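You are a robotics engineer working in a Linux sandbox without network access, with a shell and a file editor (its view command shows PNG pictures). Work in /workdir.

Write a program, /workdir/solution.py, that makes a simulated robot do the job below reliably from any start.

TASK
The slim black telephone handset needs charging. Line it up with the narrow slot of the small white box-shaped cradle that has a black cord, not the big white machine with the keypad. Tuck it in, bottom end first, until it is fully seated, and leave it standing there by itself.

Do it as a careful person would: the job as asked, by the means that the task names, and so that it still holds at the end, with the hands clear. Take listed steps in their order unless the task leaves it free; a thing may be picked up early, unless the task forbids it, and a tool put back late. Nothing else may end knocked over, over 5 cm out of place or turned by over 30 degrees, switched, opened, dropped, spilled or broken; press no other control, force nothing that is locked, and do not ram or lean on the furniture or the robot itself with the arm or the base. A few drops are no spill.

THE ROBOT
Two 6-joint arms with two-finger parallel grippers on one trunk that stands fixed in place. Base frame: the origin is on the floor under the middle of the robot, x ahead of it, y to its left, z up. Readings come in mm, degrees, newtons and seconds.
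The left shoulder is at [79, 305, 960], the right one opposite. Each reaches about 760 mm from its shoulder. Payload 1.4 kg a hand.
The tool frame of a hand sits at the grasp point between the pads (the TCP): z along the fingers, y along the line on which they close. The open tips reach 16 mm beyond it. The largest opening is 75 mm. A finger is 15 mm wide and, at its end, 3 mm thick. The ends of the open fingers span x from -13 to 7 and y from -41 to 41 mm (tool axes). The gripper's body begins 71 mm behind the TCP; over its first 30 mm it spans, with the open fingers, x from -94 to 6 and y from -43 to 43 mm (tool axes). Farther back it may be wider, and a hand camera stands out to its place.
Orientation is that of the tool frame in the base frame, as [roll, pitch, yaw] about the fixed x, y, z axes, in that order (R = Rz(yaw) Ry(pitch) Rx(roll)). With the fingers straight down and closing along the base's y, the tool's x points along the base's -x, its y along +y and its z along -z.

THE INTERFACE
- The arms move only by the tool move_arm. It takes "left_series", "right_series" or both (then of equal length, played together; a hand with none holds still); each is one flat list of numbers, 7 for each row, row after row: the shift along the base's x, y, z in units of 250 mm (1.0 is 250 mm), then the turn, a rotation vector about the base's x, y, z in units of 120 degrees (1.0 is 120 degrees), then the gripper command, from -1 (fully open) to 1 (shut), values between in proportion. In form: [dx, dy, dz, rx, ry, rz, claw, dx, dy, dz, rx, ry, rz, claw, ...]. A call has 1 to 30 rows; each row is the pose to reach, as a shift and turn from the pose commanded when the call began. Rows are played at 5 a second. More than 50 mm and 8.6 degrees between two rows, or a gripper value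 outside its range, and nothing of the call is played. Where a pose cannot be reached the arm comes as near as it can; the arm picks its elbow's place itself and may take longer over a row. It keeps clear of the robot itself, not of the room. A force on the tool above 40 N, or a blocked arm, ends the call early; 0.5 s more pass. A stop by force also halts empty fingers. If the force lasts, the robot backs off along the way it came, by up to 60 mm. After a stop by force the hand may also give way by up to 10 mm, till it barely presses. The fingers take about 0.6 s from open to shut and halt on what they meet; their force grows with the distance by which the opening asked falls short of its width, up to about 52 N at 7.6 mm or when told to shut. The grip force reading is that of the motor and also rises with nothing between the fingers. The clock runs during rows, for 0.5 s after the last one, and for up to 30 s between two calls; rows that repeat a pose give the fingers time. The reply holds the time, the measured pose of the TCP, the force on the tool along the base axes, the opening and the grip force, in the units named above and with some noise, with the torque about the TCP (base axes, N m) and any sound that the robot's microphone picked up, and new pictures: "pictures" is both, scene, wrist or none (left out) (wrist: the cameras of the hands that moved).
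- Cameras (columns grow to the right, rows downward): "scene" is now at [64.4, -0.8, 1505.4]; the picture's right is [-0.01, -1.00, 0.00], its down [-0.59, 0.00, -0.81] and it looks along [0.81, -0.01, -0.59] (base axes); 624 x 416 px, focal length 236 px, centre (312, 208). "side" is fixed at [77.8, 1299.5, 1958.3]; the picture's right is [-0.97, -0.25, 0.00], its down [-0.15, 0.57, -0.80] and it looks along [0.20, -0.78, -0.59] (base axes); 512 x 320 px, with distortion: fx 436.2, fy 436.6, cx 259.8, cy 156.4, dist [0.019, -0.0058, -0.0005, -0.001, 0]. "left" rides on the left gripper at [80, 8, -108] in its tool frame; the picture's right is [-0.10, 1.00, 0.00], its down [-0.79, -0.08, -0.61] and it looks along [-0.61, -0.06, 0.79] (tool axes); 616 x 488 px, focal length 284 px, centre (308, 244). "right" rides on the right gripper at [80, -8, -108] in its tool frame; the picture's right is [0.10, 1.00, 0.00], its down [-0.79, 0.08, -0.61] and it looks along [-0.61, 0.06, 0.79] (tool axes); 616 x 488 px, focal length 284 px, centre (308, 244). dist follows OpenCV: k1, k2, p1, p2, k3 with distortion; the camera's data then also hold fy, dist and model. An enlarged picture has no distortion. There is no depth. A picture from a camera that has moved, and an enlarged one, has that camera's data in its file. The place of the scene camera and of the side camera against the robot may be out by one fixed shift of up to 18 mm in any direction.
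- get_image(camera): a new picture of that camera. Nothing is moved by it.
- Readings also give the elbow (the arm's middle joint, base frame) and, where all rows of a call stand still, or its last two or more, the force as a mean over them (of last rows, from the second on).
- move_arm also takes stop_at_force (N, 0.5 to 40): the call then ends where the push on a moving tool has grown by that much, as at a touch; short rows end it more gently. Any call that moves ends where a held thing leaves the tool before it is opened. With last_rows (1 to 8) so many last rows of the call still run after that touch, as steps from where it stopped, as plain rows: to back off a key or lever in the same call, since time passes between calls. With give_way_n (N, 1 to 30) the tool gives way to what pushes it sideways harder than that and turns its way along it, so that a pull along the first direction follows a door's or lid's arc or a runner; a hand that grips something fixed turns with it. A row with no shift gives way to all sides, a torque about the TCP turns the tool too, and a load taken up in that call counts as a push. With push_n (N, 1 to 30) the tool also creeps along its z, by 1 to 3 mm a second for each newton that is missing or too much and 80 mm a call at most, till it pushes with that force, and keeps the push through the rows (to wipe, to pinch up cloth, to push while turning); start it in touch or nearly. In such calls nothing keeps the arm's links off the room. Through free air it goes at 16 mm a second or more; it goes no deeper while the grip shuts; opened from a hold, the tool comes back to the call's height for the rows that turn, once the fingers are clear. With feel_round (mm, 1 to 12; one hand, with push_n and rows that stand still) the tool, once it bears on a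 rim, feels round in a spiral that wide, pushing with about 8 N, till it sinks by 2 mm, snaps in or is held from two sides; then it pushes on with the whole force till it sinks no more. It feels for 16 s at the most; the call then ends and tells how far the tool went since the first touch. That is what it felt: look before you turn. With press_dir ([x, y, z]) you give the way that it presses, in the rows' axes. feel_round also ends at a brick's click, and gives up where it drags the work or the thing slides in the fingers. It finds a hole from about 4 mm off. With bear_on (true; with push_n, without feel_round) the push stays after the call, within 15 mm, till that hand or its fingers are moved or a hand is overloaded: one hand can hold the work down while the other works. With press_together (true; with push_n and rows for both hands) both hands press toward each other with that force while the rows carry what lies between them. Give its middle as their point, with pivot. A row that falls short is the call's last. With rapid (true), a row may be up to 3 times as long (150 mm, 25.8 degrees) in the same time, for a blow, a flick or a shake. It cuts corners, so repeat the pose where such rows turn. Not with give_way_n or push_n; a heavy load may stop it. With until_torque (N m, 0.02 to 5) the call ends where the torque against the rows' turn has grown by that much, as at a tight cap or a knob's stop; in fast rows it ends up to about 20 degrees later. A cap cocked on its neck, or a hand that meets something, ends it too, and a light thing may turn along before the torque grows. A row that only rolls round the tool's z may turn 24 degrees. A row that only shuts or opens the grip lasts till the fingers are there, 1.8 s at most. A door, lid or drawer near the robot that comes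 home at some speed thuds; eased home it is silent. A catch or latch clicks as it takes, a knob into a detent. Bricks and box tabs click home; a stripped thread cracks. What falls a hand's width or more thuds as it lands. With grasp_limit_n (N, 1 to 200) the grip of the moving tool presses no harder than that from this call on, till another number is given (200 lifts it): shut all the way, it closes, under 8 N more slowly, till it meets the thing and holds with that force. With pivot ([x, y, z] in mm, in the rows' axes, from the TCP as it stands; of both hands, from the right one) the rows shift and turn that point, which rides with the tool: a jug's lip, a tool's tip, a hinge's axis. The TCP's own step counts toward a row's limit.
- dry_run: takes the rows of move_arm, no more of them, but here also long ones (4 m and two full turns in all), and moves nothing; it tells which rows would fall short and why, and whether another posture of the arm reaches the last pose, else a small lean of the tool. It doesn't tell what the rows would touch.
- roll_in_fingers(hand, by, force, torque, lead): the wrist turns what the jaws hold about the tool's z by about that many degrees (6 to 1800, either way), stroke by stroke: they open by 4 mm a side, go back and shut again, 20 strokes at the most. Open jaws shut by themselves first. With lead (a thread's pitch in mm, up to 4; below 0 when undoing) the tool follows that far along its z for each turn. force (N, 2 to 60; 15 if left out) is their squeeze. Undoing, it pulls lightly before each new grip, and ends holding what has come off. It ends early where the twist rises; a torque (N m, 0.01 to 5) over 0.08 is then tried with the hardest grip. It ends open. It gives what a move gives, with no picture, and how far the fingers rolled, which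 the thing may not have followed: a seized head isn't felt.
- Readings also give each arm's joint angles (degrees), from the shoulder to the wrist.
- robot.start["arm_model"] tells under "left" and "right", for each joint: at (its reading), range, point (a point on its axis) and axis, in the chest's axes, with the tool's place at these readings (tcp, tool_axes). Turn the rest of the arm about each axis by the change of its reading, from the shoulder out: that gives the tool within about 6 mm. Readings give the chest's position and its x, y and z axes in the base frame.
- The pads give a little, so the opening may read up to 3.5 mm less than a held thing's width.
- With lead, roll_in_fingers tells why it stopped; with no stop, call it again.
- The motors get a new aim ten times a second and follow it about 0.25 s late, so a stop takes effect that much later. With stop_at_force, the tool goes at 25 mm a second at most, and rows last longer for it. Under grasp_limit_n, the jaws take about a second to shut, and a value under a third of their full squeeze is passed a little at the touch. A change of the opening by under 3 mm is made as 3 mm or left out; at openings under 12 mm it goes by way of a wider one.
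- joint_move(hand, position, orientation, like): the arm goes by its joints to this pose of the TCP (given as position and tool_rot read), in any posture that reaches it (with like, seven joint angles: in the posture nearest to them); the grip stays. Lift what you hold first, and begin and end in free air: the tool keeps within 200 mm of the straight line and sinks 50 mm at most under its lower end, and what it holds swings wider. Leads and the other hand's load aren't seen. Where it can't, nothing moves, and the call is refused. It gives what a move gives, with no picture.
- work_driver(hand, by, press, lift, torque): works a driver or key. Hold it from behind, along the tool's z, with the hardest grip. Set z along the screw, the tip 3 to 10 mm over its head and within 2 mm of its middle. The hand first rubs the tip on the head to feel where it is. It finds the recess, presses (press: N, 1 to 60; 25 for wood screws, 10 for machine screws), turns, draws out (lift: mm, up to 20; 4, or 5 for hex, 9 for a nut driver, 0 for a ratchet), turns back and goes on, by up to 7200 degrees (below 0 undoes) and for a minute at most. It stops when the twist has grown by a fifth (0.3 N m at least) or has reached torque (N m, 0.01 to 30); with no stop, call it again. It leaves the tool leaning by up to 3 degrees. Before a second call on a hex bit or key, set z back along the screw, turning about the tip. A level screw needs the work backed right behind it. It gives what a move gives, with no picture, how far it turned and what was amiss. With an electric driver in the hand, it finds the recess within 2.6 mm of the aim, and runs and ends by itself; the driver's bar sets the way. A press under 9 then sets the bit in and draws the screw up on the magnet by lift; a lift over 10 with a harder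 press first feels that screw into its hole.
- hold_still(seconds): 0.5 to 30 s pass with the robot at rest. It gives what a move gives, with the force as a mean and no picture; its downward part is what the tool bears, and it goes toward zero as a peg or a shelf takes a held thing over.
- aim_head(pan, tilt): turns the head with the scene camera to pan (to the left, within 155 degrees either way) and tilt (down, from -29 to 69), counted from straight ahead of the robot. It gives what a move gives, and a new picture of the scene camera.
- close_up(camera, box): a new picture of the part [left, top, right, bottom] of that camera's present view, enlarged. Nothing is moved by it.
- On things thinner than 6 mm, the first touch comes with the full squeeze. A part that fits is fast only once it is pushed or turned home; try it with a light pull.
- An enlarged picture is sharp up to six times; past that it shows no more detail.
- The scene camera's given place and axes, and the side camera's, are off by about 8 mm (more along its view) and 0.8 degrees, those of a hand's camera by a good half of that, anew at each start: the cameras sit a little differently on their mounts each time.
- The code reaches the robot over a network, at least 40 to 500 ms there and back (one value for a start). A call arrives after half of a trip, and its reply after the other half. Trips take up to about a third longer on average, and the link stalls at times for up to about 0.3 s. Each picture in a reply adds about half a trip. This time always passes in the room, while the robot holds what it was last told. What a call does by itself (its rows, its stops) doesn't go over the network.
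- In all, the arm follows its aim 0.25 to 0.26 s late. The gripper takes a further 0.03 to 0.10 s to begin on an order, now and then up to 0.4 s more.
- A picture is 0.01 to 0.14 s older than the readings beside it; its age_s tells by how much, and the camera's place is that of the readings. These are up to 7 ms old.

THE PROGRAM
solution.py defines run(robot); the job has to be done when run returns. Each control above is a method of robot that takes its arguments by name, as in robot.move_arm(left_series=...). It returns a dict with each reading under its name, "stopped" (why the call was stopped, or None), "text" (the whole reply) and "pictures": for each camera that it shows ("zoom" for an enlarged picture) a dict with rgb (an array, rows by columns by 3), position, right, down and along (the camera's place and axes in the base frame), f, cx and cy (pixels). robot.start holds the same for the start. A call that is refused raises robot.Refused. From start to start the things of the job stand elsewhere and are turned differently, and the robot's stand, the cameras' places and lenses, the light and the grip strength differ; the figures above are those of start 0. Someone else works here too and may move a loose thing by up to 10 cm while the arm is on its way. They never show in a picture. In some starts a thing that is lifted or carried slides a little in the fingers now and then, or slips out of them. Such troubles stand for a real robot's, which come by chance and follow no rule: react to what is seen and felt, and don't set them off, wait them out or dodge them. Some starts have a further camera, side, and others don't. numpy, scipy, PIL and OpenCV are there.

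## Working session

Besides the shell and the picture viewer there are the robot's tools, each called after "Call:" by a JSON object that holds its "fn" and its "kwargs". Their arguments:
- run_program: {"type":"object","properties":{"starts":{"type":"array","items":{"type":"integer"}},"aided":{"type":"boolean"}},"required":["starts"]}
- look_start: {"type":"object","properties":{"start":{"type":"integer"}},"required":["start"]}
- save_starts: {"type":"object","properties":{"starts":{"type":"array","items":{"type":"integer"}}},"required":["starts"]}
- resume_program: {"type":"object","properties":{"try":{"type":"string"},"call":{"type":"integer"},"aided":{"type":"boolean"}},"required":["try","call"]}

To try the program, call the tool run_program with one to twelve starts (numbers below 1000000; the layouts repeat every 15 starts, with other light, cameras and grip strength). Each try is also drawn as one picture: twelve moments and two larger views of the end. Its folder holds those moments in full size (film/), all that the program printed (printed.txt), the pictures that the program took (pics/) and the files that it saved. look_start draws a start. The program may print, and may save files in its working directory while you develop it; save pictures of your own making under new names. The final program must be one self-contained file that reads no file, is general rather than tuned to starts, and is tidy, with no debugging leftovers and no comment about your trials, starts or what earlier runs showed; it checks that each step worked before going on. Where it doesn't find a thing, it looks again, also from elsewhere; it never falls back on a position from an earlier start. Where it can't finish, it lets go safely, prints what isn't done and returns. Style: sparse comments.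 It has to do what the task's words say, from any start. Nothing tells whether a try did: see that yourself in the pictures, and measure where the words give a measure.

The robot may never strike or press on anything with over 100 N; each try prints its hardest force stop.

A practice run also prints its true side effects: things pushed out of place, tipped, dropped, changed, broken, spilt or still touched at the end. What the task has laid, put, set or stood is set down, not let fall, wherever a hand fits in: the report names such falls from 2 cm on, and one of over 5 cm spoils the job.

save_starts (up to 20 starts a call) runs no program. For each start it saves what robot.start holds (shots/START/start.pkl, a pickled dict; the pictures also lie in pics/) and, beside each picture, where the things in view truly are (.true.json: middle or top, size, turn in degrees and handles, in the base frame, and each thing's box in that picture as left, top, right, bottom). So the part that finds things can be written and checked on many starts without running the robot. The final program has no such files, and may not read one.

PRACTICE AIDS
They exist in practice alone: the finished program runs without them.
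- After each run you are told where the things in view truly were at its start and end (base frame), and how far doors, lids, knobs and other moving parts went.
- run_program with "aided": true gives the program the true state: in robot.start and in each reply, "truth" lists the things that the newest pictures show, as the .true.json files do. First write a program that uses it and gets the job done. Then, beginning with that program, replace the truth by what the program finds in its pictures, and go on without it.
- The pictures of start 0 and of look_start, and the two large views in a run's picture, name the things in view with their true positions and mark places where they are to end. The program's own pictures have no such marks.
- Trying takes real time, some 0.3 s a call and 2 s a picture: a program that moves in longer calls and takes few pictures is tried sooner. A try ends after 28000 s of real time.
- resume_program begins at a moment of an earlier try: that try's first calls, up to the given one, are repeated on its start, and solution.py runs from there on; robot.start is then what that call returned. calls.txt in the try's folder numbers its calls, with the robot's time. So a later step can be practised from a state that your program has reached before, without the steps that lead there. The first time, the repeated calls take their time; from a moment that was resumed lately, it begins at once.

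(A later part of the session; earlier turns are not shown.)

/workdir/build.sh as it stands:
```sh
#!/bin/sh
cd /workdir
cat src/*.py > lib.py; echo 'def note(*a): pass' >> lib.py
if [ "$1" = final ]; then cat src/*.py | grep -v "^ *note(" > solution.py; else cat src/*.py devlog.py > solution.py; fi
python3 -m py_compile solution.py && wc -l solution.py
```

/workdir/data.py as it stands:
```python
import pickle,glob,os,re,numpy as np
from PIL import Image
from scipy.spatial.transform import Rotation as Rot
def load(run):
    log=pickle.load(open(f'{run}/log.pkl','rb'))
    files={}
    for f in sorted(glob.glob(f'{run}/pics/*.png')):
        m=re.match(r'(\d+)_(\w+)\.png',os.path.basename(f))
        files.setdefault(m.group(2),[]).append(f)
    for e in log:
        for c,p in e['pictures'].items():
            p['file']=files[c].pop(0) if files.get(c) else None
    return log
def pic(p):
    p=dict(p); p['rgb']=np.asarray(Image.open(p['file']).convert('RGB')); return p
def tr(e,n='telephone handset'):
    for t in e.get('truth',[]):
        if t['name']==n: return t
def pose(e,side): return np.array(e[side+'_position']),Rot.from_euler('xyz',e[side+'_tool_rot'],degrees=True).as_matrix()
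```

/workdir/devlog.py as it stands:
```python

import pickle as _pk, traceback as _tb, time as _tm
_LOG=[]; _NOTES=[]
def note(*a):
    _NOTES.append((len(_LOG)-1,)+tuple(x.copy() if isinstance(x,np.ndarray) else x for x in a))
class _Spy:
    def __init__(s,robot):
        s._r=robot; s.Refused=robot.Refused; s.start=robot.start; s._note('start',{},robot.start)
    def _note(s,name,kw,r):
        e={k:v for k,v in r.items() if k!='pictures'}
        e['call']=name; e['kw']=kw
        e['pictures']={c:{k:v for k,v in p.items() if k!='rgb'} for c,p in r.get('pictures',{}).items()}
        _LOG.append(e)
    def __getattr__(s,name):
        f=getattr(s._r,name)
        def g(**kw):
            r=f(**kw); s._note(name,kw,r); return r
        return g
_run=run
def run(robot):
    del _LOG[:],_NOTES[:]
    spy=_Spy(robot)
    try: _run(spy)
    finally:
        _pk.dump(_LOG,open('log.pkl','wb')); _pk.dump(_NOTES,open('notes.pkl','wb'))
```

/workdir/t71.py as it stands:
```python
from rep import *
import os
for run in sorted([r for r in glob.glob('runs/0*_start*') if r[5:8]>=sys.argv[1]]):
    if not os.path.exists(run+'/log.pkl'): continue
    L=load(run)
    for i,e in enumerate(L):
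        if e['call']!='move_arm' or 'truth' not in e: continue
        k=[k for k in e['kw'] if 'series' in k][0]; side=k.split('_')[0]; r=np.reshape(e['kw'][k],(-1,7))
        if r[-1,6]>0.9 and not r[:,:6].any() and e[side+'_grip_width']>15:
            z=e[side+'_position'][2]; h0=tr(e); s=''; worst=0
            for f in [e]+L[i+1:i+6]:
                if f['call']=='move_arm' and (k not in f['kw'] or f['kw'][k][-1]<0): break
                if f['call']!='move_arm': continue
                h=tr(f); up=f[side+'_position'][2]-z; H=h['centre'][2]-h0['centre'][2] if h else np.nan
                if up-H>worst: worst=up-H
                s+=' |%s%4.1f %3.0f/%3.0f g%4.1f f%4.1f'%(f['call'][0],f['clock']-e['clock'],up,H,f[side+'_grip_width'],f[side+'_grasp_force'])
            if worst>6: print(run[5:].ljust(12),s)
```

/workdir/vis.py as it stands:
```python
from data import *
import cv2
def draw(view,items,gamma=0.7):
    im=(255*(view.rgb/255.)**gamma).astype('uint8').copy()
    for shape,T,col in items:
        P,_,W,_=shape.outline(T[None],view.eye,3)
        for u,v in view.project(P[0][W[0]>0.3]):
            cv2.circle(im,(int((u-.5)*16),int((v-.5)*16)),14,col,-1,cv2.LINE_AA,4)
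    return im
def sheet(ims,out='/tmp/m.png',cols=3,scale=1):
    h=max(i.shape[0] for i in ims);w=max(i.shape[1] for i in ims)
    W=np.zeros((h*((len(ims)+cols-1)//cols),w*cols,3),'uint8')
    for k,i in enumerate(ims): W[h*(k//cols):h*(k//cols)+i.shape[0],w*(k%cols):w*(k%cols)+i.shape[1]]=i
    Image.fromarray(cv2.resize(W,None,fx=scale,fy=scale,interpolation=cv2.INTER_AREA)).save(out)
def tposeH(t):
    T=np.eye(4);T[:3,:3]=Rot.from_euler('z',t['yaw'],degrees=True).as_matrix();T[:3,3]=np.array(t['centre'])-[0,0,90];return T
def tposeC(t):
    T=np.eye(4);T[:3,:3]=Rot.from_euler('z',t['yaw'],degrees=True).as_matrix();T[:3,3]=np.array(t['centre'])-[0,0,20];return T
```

Call:
{"fn": "run_program", "kwargs": {"starts": [52,407,208,311,45,56], "aided": true}}

```text
start 52: the program ran to its end; ended at 208 s after 103 calls; force stops 0; side effects: none; picture: runs/028_start52/film.png
truly, at the start (base frame, mm): telephone handset middle [534.0, 158.0, 1005.0], turned 81.0 degrees; phone cradle slot top [550.0, -110.0, 926.0], turned 90.0 degrees; amber tumbler middle [385.0, 280.0, 965.0], turned -2.0 degrees; phone cradle middle [550.0, -110.0, 935.0], turned 0.0 degrees; tissue box middle [480.0, 500.0, 1005.0], turned -88.0 degrees; trail mix pouch middle [480.0, 310.0, 1000.0], turned -35.0 degrees; phone cradle cord middle [655.0, -184.0, 839.0]; phone cradle plug middle [650.0, -162.0, 800.0], turned 0.0 degrees; dog treat bag middle [630.0, -290.0, 615.0], turned -20.0 degrees; cork coaster middle [385.0, 780.0, 919.0], turned 9.0 degrees; recipe box lid middle [509.0, 740.0, 984.0], turned to -0.0 degrees (shut 0.0, open 105.0); candy dish cover middle [390.0, 100.0, 945.0], turned -2.0 degrees; recipe box middle [510.0, 740.0, 943.0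], turned -90.0 degrees
truly, at the end (base frame, mm): telephone handset middle [553.0, -110.0, 1017.0], turned 0.0 degrees; phone cradle slot top [550.0, -110.0, 926.0], turned 90.0 degrees; trail mix pouch middle [480.0, 310.0, 1000.0], turned -35.0 degrees; amber tumbler middle [385.0, 280.0, 965.0], turned -2.0 degrees; tissue box middle [480.0, 500.0, 1005.0], turned -88.0 degrees; candy dish cover middle [390.0, 100.0, 945.0], turned -2.0 degrees; glasses case lid middle [650.0, 270.0, 952.0], turned to -0.0 degrees (shut 0.0, open 105.0); stud finder middle [690.0, 470.0, 1000.0], turned -60.0 degrees; glasses case middle [650.0, 270.0, 926.0], turned -80.0 degrees; phone cradle middle [550.0, -110.0, 935.0], turned 0.0 degrees
truly, parts that move: recipe box lid turns from 0 (shut) to 105 (open) degrees: -0 at the start, -0 to -0 on the way, -0 at the end; card index box lid turns from 0 (shut) to 105 (open) degrees: -0 at the start, -0 to -0 on the way, -0 at the end; glasses case lid turns from 0 (shut) to 105 (open) degrees: -0 at the start, -0 to -0 on the way, -0 at the end
Setback: the fingers lost their hold on the handset.
The handset stands in its cradle.

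start 407: the program ran to its end; ended at 143 s after 70 calls; force stops 0; side effects: none; picture: runs/028_start407/film.png
truly, at the start (base frame, mm): telephone handset middle [621.0, 118.0, 1005.0], turned -22.0 degrees; phone cradle slot top [550.0, -60.0, 926.0], turned 90.0 degrees; amber tumbler middle [385.0, 330.0, 965.0], turned -2.0 degrees; trail mix pouch middle [480.0, 360.0, 1000.0], turned -35.0 degrees; tissue box middle [480.0, 550.0, 1005.0], turned -88.0 degrees; phone cradle middle [550.0, -60.0, 935.0], turned 0.0 degrees; phone cradle cord middle [655.0, -134.0, 839.0]; phone cradle plug middle [650.0, -112.0, 800.0], turned 0.0 degrees; candy dish cover middle [390.0, 150.0, 945.0], turned -2.0 degrees; dog treat bag middle [630.0, -240.0, 615.0], turned -20.0 degrees; cork coaster middle [385.0, 830.0, 919.0], turned 9.0 degrees; recipe box lid middle [509.0, 790.0, 984.0], turned to -0.0 degrees (shut 0.0, open 105.0); glasses case lid middle [650.0, 320.0, 952.0], turned to -0.0 degrees (shut 0.0, open 105.0); recipe box middle [510.0, 790.0, 943.0], turned -90.0 degrees; glasses case middle [650.0, 320.0, 926.0], turned -80.0 degrees
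truly, at the end (base frame, mm): telephone handset middle [553.0, -59.0, 1017.0], turned 1.0 degrees; phone cradle slot top [550.0, -60.0, 926.0], turned 90.0 degrees; trail mix pouch middle [480.0, 360.0, 1000.0], turned -35.0 degrees; amber tumbler middle [385.0, 330.0, 965.0], turned -2.0 degrees; tissue box middle [480.0, 550.0, 1005.0], turned -88.0 degrees; candy dish cover middle [390.0, 150.0, 945.0], turned -2.0 degrees; glasses case lid middle [650.0, 320.0, 952.0], turned to -0.0 degrees (shut 0.0, open 105.0); glasses case middle [650.0, 320.0, 926.0], turned -80.0 degrees; stud finder middle [690.0, 520.0, 1000.0], turned -60.0 degrees
truly, parts that move: recipe box lid turns from 0 (shut) to 105 (open) degrees: -0 at the start, -0 to -0 on the way, -0 at the end; glasses case lid turns from 0 (shut) to 105 (open) degrees: -0 at the start, -0 to -0 on the way, -0 at the end; blind vane turns from -15 (shut) to 60 (open) degrees: 0 at the start, 0 to 0 on the way, 0 at the end; blind vane turns from -15 (shut) to 60 (open) degrees: 0 at the start, 0 to 0 on the way, 0 at the end; blind vane turns from -15 (shut) to 60 (open) degrees: 0 at the start, 0 to 0 on the way, 0 at the end
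The handset stands in its cradle.

start 208: the program ran to its end; ended at 131 s after 69 calls; force stops 0; side effects: none; picture: runs/028_start208/film.png
truly, at the start (base frame, mm): telephone handset middle [582.0, 76.0, 1005.0], turned -137.0 degrees; phone cradle slot top [550.0, -160.0, 926.0], turned 90.0 degrees; phone cradle middle [550.0, -160.0, 935.0], turned 0.0 degrees; tissue box middle [480.0, 450.0, 1005.0], turned -88.0 degrees; phone cradle cord middle [655.0, -234.0, 839.0]; phone cradle plug middle [650.0, -212.0, 800.0], turned 0.0 degrees; amber tumbler middle [385.0, 230.0, 965.0], turned -2.0 degrees; cork coaster middle [385.0, 730.0, 919.0], turned 9.0 degrees; trail mix pouch middle [480.0, 260.0, 1000.0], turned -35.0 degrees; recipe box lid middle [509.0, 690.0, 984.0], turned to -0.0 degrees (shut 0.0, open 105.0); candy dish cover middle [390.0, 50.0, 945.0], turned -2.0 degrees; dog treat bag middle [630.0, -340.0, 615.0], turned -20.0 degrees; recipe box middle [510.0, 690.0, 943.0], turned -90.0 degrees
truly, at the end (base frame, mm): telephone handset middle [554.0, -159.0, 1017.0], turned -179.0 degrees; phone cradle slot top [550.0, -160.0, 926.0], turned 90.0 degrees; trail mix pouch middle [480.0, 260.0, 1000.0], turned -35.0 degrees; tissue box middle [480.0, 450.0, 1005.0], turned -88.0 degrees; amber tumbler middle [385.0, 230.0, 965.0], turned -2.0 degrees; phone cradle middle [550.0, -160.0, 935.0], turned 0.0 degrees; stud finder middle [690.0, 420.0, 1000.0], turned -60.0 degrees; recipe box lid middle [509.0, 690.0, 984.0], turned to -0.0 degrees (shut 0.0, open 105.0); candy dish cover middle [390.0, 50.0, 945.0], turned -2.0 degrees; glasses case lid middle [650.0, 220.0, 952.0], turned to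 -0.0 degrees (shut 0.0, open 105.0); card index box lid middle [660.0, 650.0, 1062.0], turned to -0.0 degrees (shut 0.0, open 105.0); recipe box middle [510.0, 690.0, 943.0], turned -90.0 degrees
truly, parts that move: recipe box lid turns from 0 (shut) to 105 (open) degrees: -0 at the start, -0 to -0 on the way, -0 at the end; card index box lid turns from 0 (shut) to 105 (open) degrees: -0 at the start, -0 to -0 on the way, -0 at the end; glasses case lid turns from 0 (shut) to 105 (open) degrees: -0 at the start, -0 to -0 on the way, -0 at the end
The handset stands in its cradle.

start 311: the program ran to its end; ended at 304 s after 145 calls; force stops 0; side effects: none; picture: runs/028_start311/film.png
truly, at the start (base frame, mm): telephone handset middle [593.0, 154.0, 1005.0], turned 135.0 degrees; phone cradle slot top [550.0, -110.0, 926.0], turned 90.0 degrees; phone cradle middle [550.0, -110.0, 935.0], turned 0.0 degrees; amber tumbler middle [385.0, 280.0, 965.0], turned -2.0 degrees; tissue box middle [480.0, 500.0, 1005.0], turned -88.0 degrees; phone cradle cord middle [655.0, -184.0, 839.0]; trail mix pouch middle [480.0, 310.0, 1000.0], turned -35.0 degrees; dog treat bag middle [630.0, -290.0, 615.0], turned -20.0 degrees; cork coaster middle [385.0, 780.0, 919.0], turned 9.0 degrees; recipe box lid middle [509.0, 740.0, 984.0], turned to -0.0 degrees (shut 0.0, open 105.0); recipe box middle [510.0, 740.0, 943.0], turned -90.0 degrees; candy dish cover middle [390.0, 100.0, 945.0], turned -2.0 degrees
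truly, at the end (base frame, mm): telephone handset middle [554.0, -111.0, 1017.0], turned 0.0 degrees; phone cradle slot top [550.0, -110.0, 926.0], turned 90.0 degrees; trail mix pouch middle [480.0, 310.0, 1000.0], turned -35.0 degrees; amber tumbler middle [385.0, 280.0, 965.0], turned -2.0 degrees; tissue box middle [480.0, 500.0, 1005.0], turned -88.0 degrees; candy dish cover middle [390.0, 100.0, 945.0], turned -2.0 degrees; glasses case lid middle [650.0, 270.0, 952.0], turned to -0.0 degrees (shut 0.0, open 105.0); stud finder middle [690.0, 470.0, 1000.0], turned -60.0 degrees; glasses case middle [650.0, 270.0, 926.0], turned -80.0 degrees; phone cradle middle [550.0, -110.0, 935.0], turned 0.0 degrees
truly, parts that move: recipe box lid turns from 0 (shut) to 105 (open) degrees: -0 at the start, -0 to -0 on the way, -0 at the end; card index box lid turns from 0 (shut) to 105 (open) degrees: -0 at the start, -0 to -0 on the way, -0 at the end; glasses case lid turns from 0 (shut) to 105 (open) degrees: -0 at the start, -0 to -0 on the way, -0 at the end; blind vane turns from -15 (shut) to 60 (open) degrees: 0 at the start, 0 to 0 on the way, 0 at the end
Setback: the fingers lost their hold on the handset.
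The handset stands in its cradle.

start 45: the program ran to its end; ended at 155 s after 85 calls; force stops 0; side effects: none; picture: runs/028_start45/film.png
truly, at the start (base frame, mm): telephone handset middle [527.0, -73.0, 1005.0], turned -137.0 degrees; phone cradle slot top [600.0, -160.0, 926.0], turned 90.0 degrees; amber tumbler middle [435.0, 230.0, 965.0], turned -2.0 degrees; phone cradle middle [600.0, -160.0, 935.0], turned 0.0 degrees; tissue box middle [530.0, 450.0, 1005.0], turned -88.0 degrees; trail mix pouch middle [530.0, 260.0, 1000.0], turned -35.0 degrees; phone cradle cord middle [705.0, -234.0, 839.0]; phone cradle plug middle [700.0, -212.0, 800.0], turned 0.0 degrees; candy dish cover middle [440.0, 50.0, 945.0], turned -2.0 degrees; dog treat bag middle [680.0, -340.0, 615.0], turned -20.0 degrees; end cupboard left door middle [409.0, 390.0, 493.0], turned to 0.0 degrees (shut 0.0, open 100.0); recipe box middle [560.0, 690.0, 943.0], turned -90.0 degrees; recipe box lid middle [559.0, 690.0, 984.0], turned to -0.0 degrees (shut 0.0, open 105.0); glasses case middle [700.0, 220.0, 926.0], turned -80.0 degrees; glasses case lid middle [700.0, 220.0, 952.0], turned to -0.0 degrees (shut 0.0, open 105.0)
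truly, at the end (base frame, mm): telephone handset middle [604.0, -158.0, 1017.0], turned 179.0 degrees; phone cradle slot top [600.0, -160.0, 926.0], turned 90.0 degrees; trail mix pouch middle [530.0, 260.0, 1000.0], turned -35.0 degrees; amber tumbler middle [435.0, 230.0, 965.0], turned -2.0 degrees; tissue box middle [530.0, 450.0, 1005.0], turned -88.0 degrees; phone cradle middle [600.0, -160.0, 935.0], turned 0.0 degrees; candy dish cover middle [440.0, 50.0, 945.0], turned -2.0 degrees; recipe box lid middle [559.0, 690.0, 984.0], turned to -0.0 degrees (shut 0.0, open 105.0)
truly, parts that move: end cupboard left door turns from 0 (shut) to 100 (open) degrees: 0 at the start, 0 to 0 on the way, 0 at the end; recipe box lid turns from 0 (shut) to 105 (open) degrees: -0 at the start, -0 to -0 on the way, -0 at the end; glasses case lid turns from 0 (shut) to 105 (open) degrees: -0 at the start, -0 to -0 on the way, -0 at the end; blind vane turns from -15 (shut) to 60 (open) degrees: 0 at the start, 0 to 0 on the way, 0 at the end
The handset stands in its cradle.

start 56: the program ran to its end; ended at 246 s after 119 calls; force stops 0; side effects: none; picture: runs/028_start56/film.png
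truly, at the start (base frame, mm): telephone handset middle [593.0, 154.0, 1005.0], turned 135.0 degrees; phone cradle slot top [550.0, -110.0, 926.0], turned 90.0 degrees; phone cradle middle [550.0, -110.0, 935.0], turned 0.0 degrees; amber tumbler middle [385.0, 280.0, 965.0], turned -2.0 degrees; tissue box middle [480.0, 500.0, 1005.0], turned -88.0 degrees; phone cradle cord middle [655.0, -184.0, 839.0]; trail mix pouch middle [480.0, 310.0, 1000.0], turned -35.0 degrees; phone cradle plug middle [650.0, -162.0, 800.0], turned 0.0 degrees; dog treat bag middle [630.0, -290.0, 615.0], turned -20.0 degrees; cork coaster middle [385.0, 780.0, 919.0], turned 9.0 degrees; recipe box lid middle [509.0, 740.0, 984.0], turned to -0.0 degrees (shut 0.0, open 105.0); recipe box middle [510.0, 740.0, 943.0], turned -90.0 degrees; candy dish cover middle [390.0, 100.0, 945.0], turned -2.0 degrees
truly, at the end (base frame, mm): telephone handset middle [554.0, -111.0, 1017.0], turned 179.0 degrees; phone cradle slot top [551.0, -110.0, 926.0], turned 89.0 degrees; trail mix pouch middle [480.0, 310.0, 1000.0], turned -35.0 degrees; amber tumbler middle [385.0, 280.0, 965.0], turned -2.0 degrees; tissue box middle [480.0, 500.0, 1005.0], turned -88.0 degrees; candy dish cover middle [390.0, 100.0, 945.0], turned -2.0 degrees; stud finder middle [690.0, 470.0, 1000.0], turned -60.0 degrees; glasses case lid middle [650.0, 270.0, 952.0], turned to -0.0 degrees (shut 0.0, open 105.0); glasses case middle [650.0, 270.0, 926.0], turned -80.0 degrees; phone cradle middle [551.0, -110.0, 935.0], turned -1.0 degrees
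truly, parts that move: recipe box lid turns from 0 (shut) to 105 (open) degrees: -0 at the start, -0 to -0 on the way, -0 at the end; card index box lid turns from 0 (shut) to 105 (open) degrees: -0 at the start, -0 to -0 on the way, -0 at the end; glasses case lid turns from 0 (shut) to 105 (open) degrees: -0 at the start, -0 to -0 on the way, -0 at the end
The handset stands in its cradle.
```

```bash
cd /workdir && sed -i "s/if worst>6: print/if worst>6 or len(sys.argv)>2: print/; s/L\[i+1:i+6\]/L[i+1:i+7]/" t71.py && python3 t71.py 028 all; python3 rep.py runs/028_start52 m 27 36;  python3 rep.py runs/028_start311 m 26 35
```

```text
028_start208  |m 0.0   0/  0 g28.1 f15.2 |m 1.3   4/  1 g28.1 f15.5 |m 2.7  39/ 31 g27.8 f14.4 |m 3.8  54/ 46 g27.8 f14.3 |m 5.5 104/ 97 g27.8 f14.4
028_start311  |m 0.0   0/  0 g50.4 f14.8 |m 1.9   2/  0 g50.3 f15.3 |m 4.2  53/  0 g35.5 f 0.8 |m 5.0  54/  1 g22.7 f 0.1
028_start311  |m 0.0   0/  0 g22.7 f 0.1
028_start311  |m 0.0   0/  0 g50.3 f14.7 |m 1.4  23/ 22 g50.3 f14.8 |m 2.6  38/ 37 g50.3 f14.4 |m 3.9  58/ 58 g50.3 f15.3 |m 5.9 100/100 g50.3 f14.9
028_start311  |m 0.0   0/  0 g27.8 f14.5 |m 1.4  10/  8 g27.8 f14.7 |m 2.6  40/ 38 g27.8 f14.7 |m 4.0  56/ 56 g27.8 f14.7 |m 5.8  98/ 98 g27.8 f13.8
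028_start407  |m 0.0   0/  0 g27.7 f14.4 |m 1.6   7/  6 g27.7 f14.6 |m 3.2  35/ 34 g27.7 f15.1 |m 4.6  58/ 56 g27.7 f14.9 |m 6.7 100/100 g27.7 f15.0
028_start45   |m 0.0   0/  0 g27.9 f14.4 |m 1.9  12/ 11 g27.9 f15.7 |m 3.0  37/ 36 g27.9 f16.2 |m 4.2  56/ 55 g27.9 f15.5 |m 5.9 108/106 g27.9 f15.6
028_start52   |m 0.0   0/  0 g27.7 f14.2 |m 1.3   9/  0 g28.5 f 0.7 |m 2.2   9/  0 g27.7 f14.2 |m 3.3  41/ 32 g27.7 f15.1 |m 4.7  65/  0 g19.0 f 0.1 |m 5.6  64/  1 g 0.0 f27.9
028_start52   |m 0.0   0/  0 g27.7 f14.2 |m 1.1  32/ 32 g27.7 f15.1 |m 2.5  56/  0 g19.0 f 0.1 |m 3.4  55/  1 g 0.0 f27.9
028_start52   |m 0.0   0/  0 g27.7 f15.7 |m 1.4   6/  4 g27.7 f15.3 |m 2.8  44/ 42 g27.7 f15.7 |m 4.1  53/ 52 g27.7 f15.6 |m 5.8 102/102 g27.7 f15.8
028_start56   |m 0.0   0/  0 g28.5 f14.7 |m 1.5  14/ 13 g28.3 f15.0 |m 2.9  36/ 35 g28.3 f14.4 |m 4.3  53/ 52 g28.3 f14.5 |m 6.3 103/103 g28.3 f14.7
028_start56   |m 0.0   0/  0 g28.1 f14.3 |m 1.6  11/ 10 g27.8 f15.0 |m 2.9  38/ 37 g27.8 f14.4 |m 4.2  56/ 56 g27.8 f15.2 |m 6.4 103/102 g27.8 f14.9
  27 t64 r d[0. 0. 0.] w[0. 0. 0.] n7 -> [ 528.3  158.7 1043.8] g27.7 
  28 t66 r d[-2.2 -1.5 44. ] w[ 0.7 -1.  -0. ] n4 -> [ 528.   158.8 1052.9] g28.5 
28 move right [ -0.3   0.1 -20.9] 0.83 [ 35.1  42.8  71.6 -21.5  50.1   0.1] [1.8 7.9 5.4 4.2 3.2 2.8] 
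  29 t67 r d[0. 0. 0.] w[0. 0. 0.] n1 -> [ 527.9  158.9 1053. ] g27.7 
  30 t68 r d[ 0.4 -0.2 28.8] w[ 1.7 -2.5 -0.2] n3 -> [ 529.4  158.2 1085.2] g27.7 
30 move right [ 1.1 -0.5  3.4] 0.72 [ 35.1  41.3  69.1 -20.6  50.7   0. ] [1.8 7.9 5.4 4.2 3.2 2.8] 
  31 t69 r d[-2.9  1.  13.6] w[-0.1  0.1  1. ] n3 -> [ 528.2  158.9 1109.1] g19.0 stopped in row 3 (right hand): the held thing left the tool; the commanded pose is now the measured one
31 move right [-0.1  0.2 10.3] 0.86 [ 35.1  40.7  66.4 -19.2  50.1   0. ] [1.8 7.9 5.4 4.2 2.9 2.8] 
  32 t70 r d[0. 0. 0.] w[0. 0. 0.] n1 -> [ 530.   157.6 1108.3] g0.0 
  33 t73 r d[0. 0. 0.] w[0. 0. 0.] n7 -> [ 529.   158.6 1108.2] g74.9 
33 setback the fingers lost their hold on the handset 
  34 t75 r d[0. 0. 0.] w[0. 0. 0.] n7 -> [ 528.9  158.6 1108.2] g74.9 
  35 t77 r d[-16.5 -65.5  18.6] w[-0.4  1.5 -0.3] n8 -> [ 513.2   96.1 1120. ] g74.9 
35 move right [  1.9  -0.3 -15.1] 0.38 [ 30.   28.8  81.6 -20.8  45.7   0.5] [1.8 7.9 3.8 4.2 2.9 2.4] 
  36 t78 r d[ -9.5 -35.   62. ] w[ 0.3 -0.7 -0. ] n4 -> [ 505.4   61.5 1178.9] g74.9 
36 move right [2.  0.6 2.7] 0.35 [ 26.6  22.9  77.1 -11.2  41.9   0.7] [1.8 7.9 3.  4.2 2.9 2.4] 
end clock 208.4
  26 t69 r d[0. 0. 0.] w[0. 0. 0.] n7 -> [ 600.6  157.7 1034.1] g50.4 
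  27 t71 r d[-1.7 -1.4 43.8] w[ 0.8 -0.9  0. ] n4 -> [ 600.6  157.3 1036. ] g50.3 
27 move right [  0.   -0.4 -28.1] 0.53 [ 38.3  50.   61.8 -18.5  81.7   0.1] [1.7 7.4 4.8 5.  3.  3.9] 
  28 t73 r d[-0.   0.4 36.1] w[ 2.  -2.7 -0. ] n4 -> [ 600.9  160.2 1087.3] g35.5 stopped in row 4 (right hand): the held thing left the tool; the commanded pose is now the measured one
28 move right [ 0.3  2.5 15.2] 1.15 [ 38.4  48.5  57.8 -18.2  81.7   0.1] [1.7 7.4 4.8 5.  3.  3.9] 
  29 t74 r d[0. 0. 0.] w[0. 0. 0.] n1 -> [ 601.6  159.2 1087.7] g22.7 
  30 t76 r d[0. 0. 0.] w[0. 0. 0.] n7 -> [ 601.1  159.7 1087.7] g75.0 
30 setback the fingers lost their hold on the handset 
  31 t78 r d[0. 0. 0.] w[0. 0. 0.] n7 -> [ 601.1  159.7 1087.8] g75.0 
  32 t81 r d[-43.7 -49.3  22.5] w[-0.  -0.   0.3] n8 -> [ 559.1  112.9 1102.3] g75.0 
32 move right [  2.4   0.3 -12.1] 0.36 [ 37.1  32.   81.5 -24.7  80.2   0.1] [1.4 7.4 3.9 3.9 2.5 3.9] 
  33 t82 r d[-25.1 -26.8  59.1] w[ 0.  0. -0.] n4 -> [ 535.1   87.4 1161.5] g75.0 
33 move right [1.2 1.4 3.6] 0.36 [ 36.3  22.6  82.2 -16.3  79.5   0.1] [1.4 7.4 3.  3.9 2.5 3.9] 
  34 t83 r d[ 5.5  4.1 56. ] w[-0.9  1.2 -0. ] n4 -> [ 535.1   86.3 1228. ] g75.0 
34 move right [ 0.  -1.1 -4.8] 0.58 [36.3 24.7 63.5  0.6 79.4  0.1] [1.4 7.9 3.  3.9 2.5 3.9] 
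  35 t87 r d[-194.2 -466.6  -28.6] w[-16.7  38.8 -44.8] n17 -> [ 345.  -378.7 1197.5] g75.0 
35 move right [ 5.   1.3 -2.5] 0.66 [-23.  -12.6  73.7  71.4  72.6 -14.9] [1.4 7.9 3.  3.9 2.5 3.9] 
end clock 303.8
```

```bash
cd /workdir && ./build.sh final && diff old/final_v5.py solution.py; cp solution.py old/final_v6.py; rm -rf old/src_v6; cp -r src old/src_v6
```

```text
1075 solution.py
441c441
<         return self.claw == SHUT and self.reading("grip_width") > 15
---
>         return self.claw == SHUT and self.reading("grip_width") > 15 and self.reading("grasp_force") > SQUEEZE / 3
483a484,485
>         if held and not self.holding:
>             self.send([[0.0] * 6 + [SHUT]])    # read again: opening on a false alarm would drop it
486c488
<             raise Setback("the handset slipped out of the fingers")
---
>             raise Setback("the fingers lost their hold on the handset")
819c821
<         for heights in ((30, 40), (LIFT,)):
---
>         for heights in ((30, 38, 55), (LIFT,)):
```

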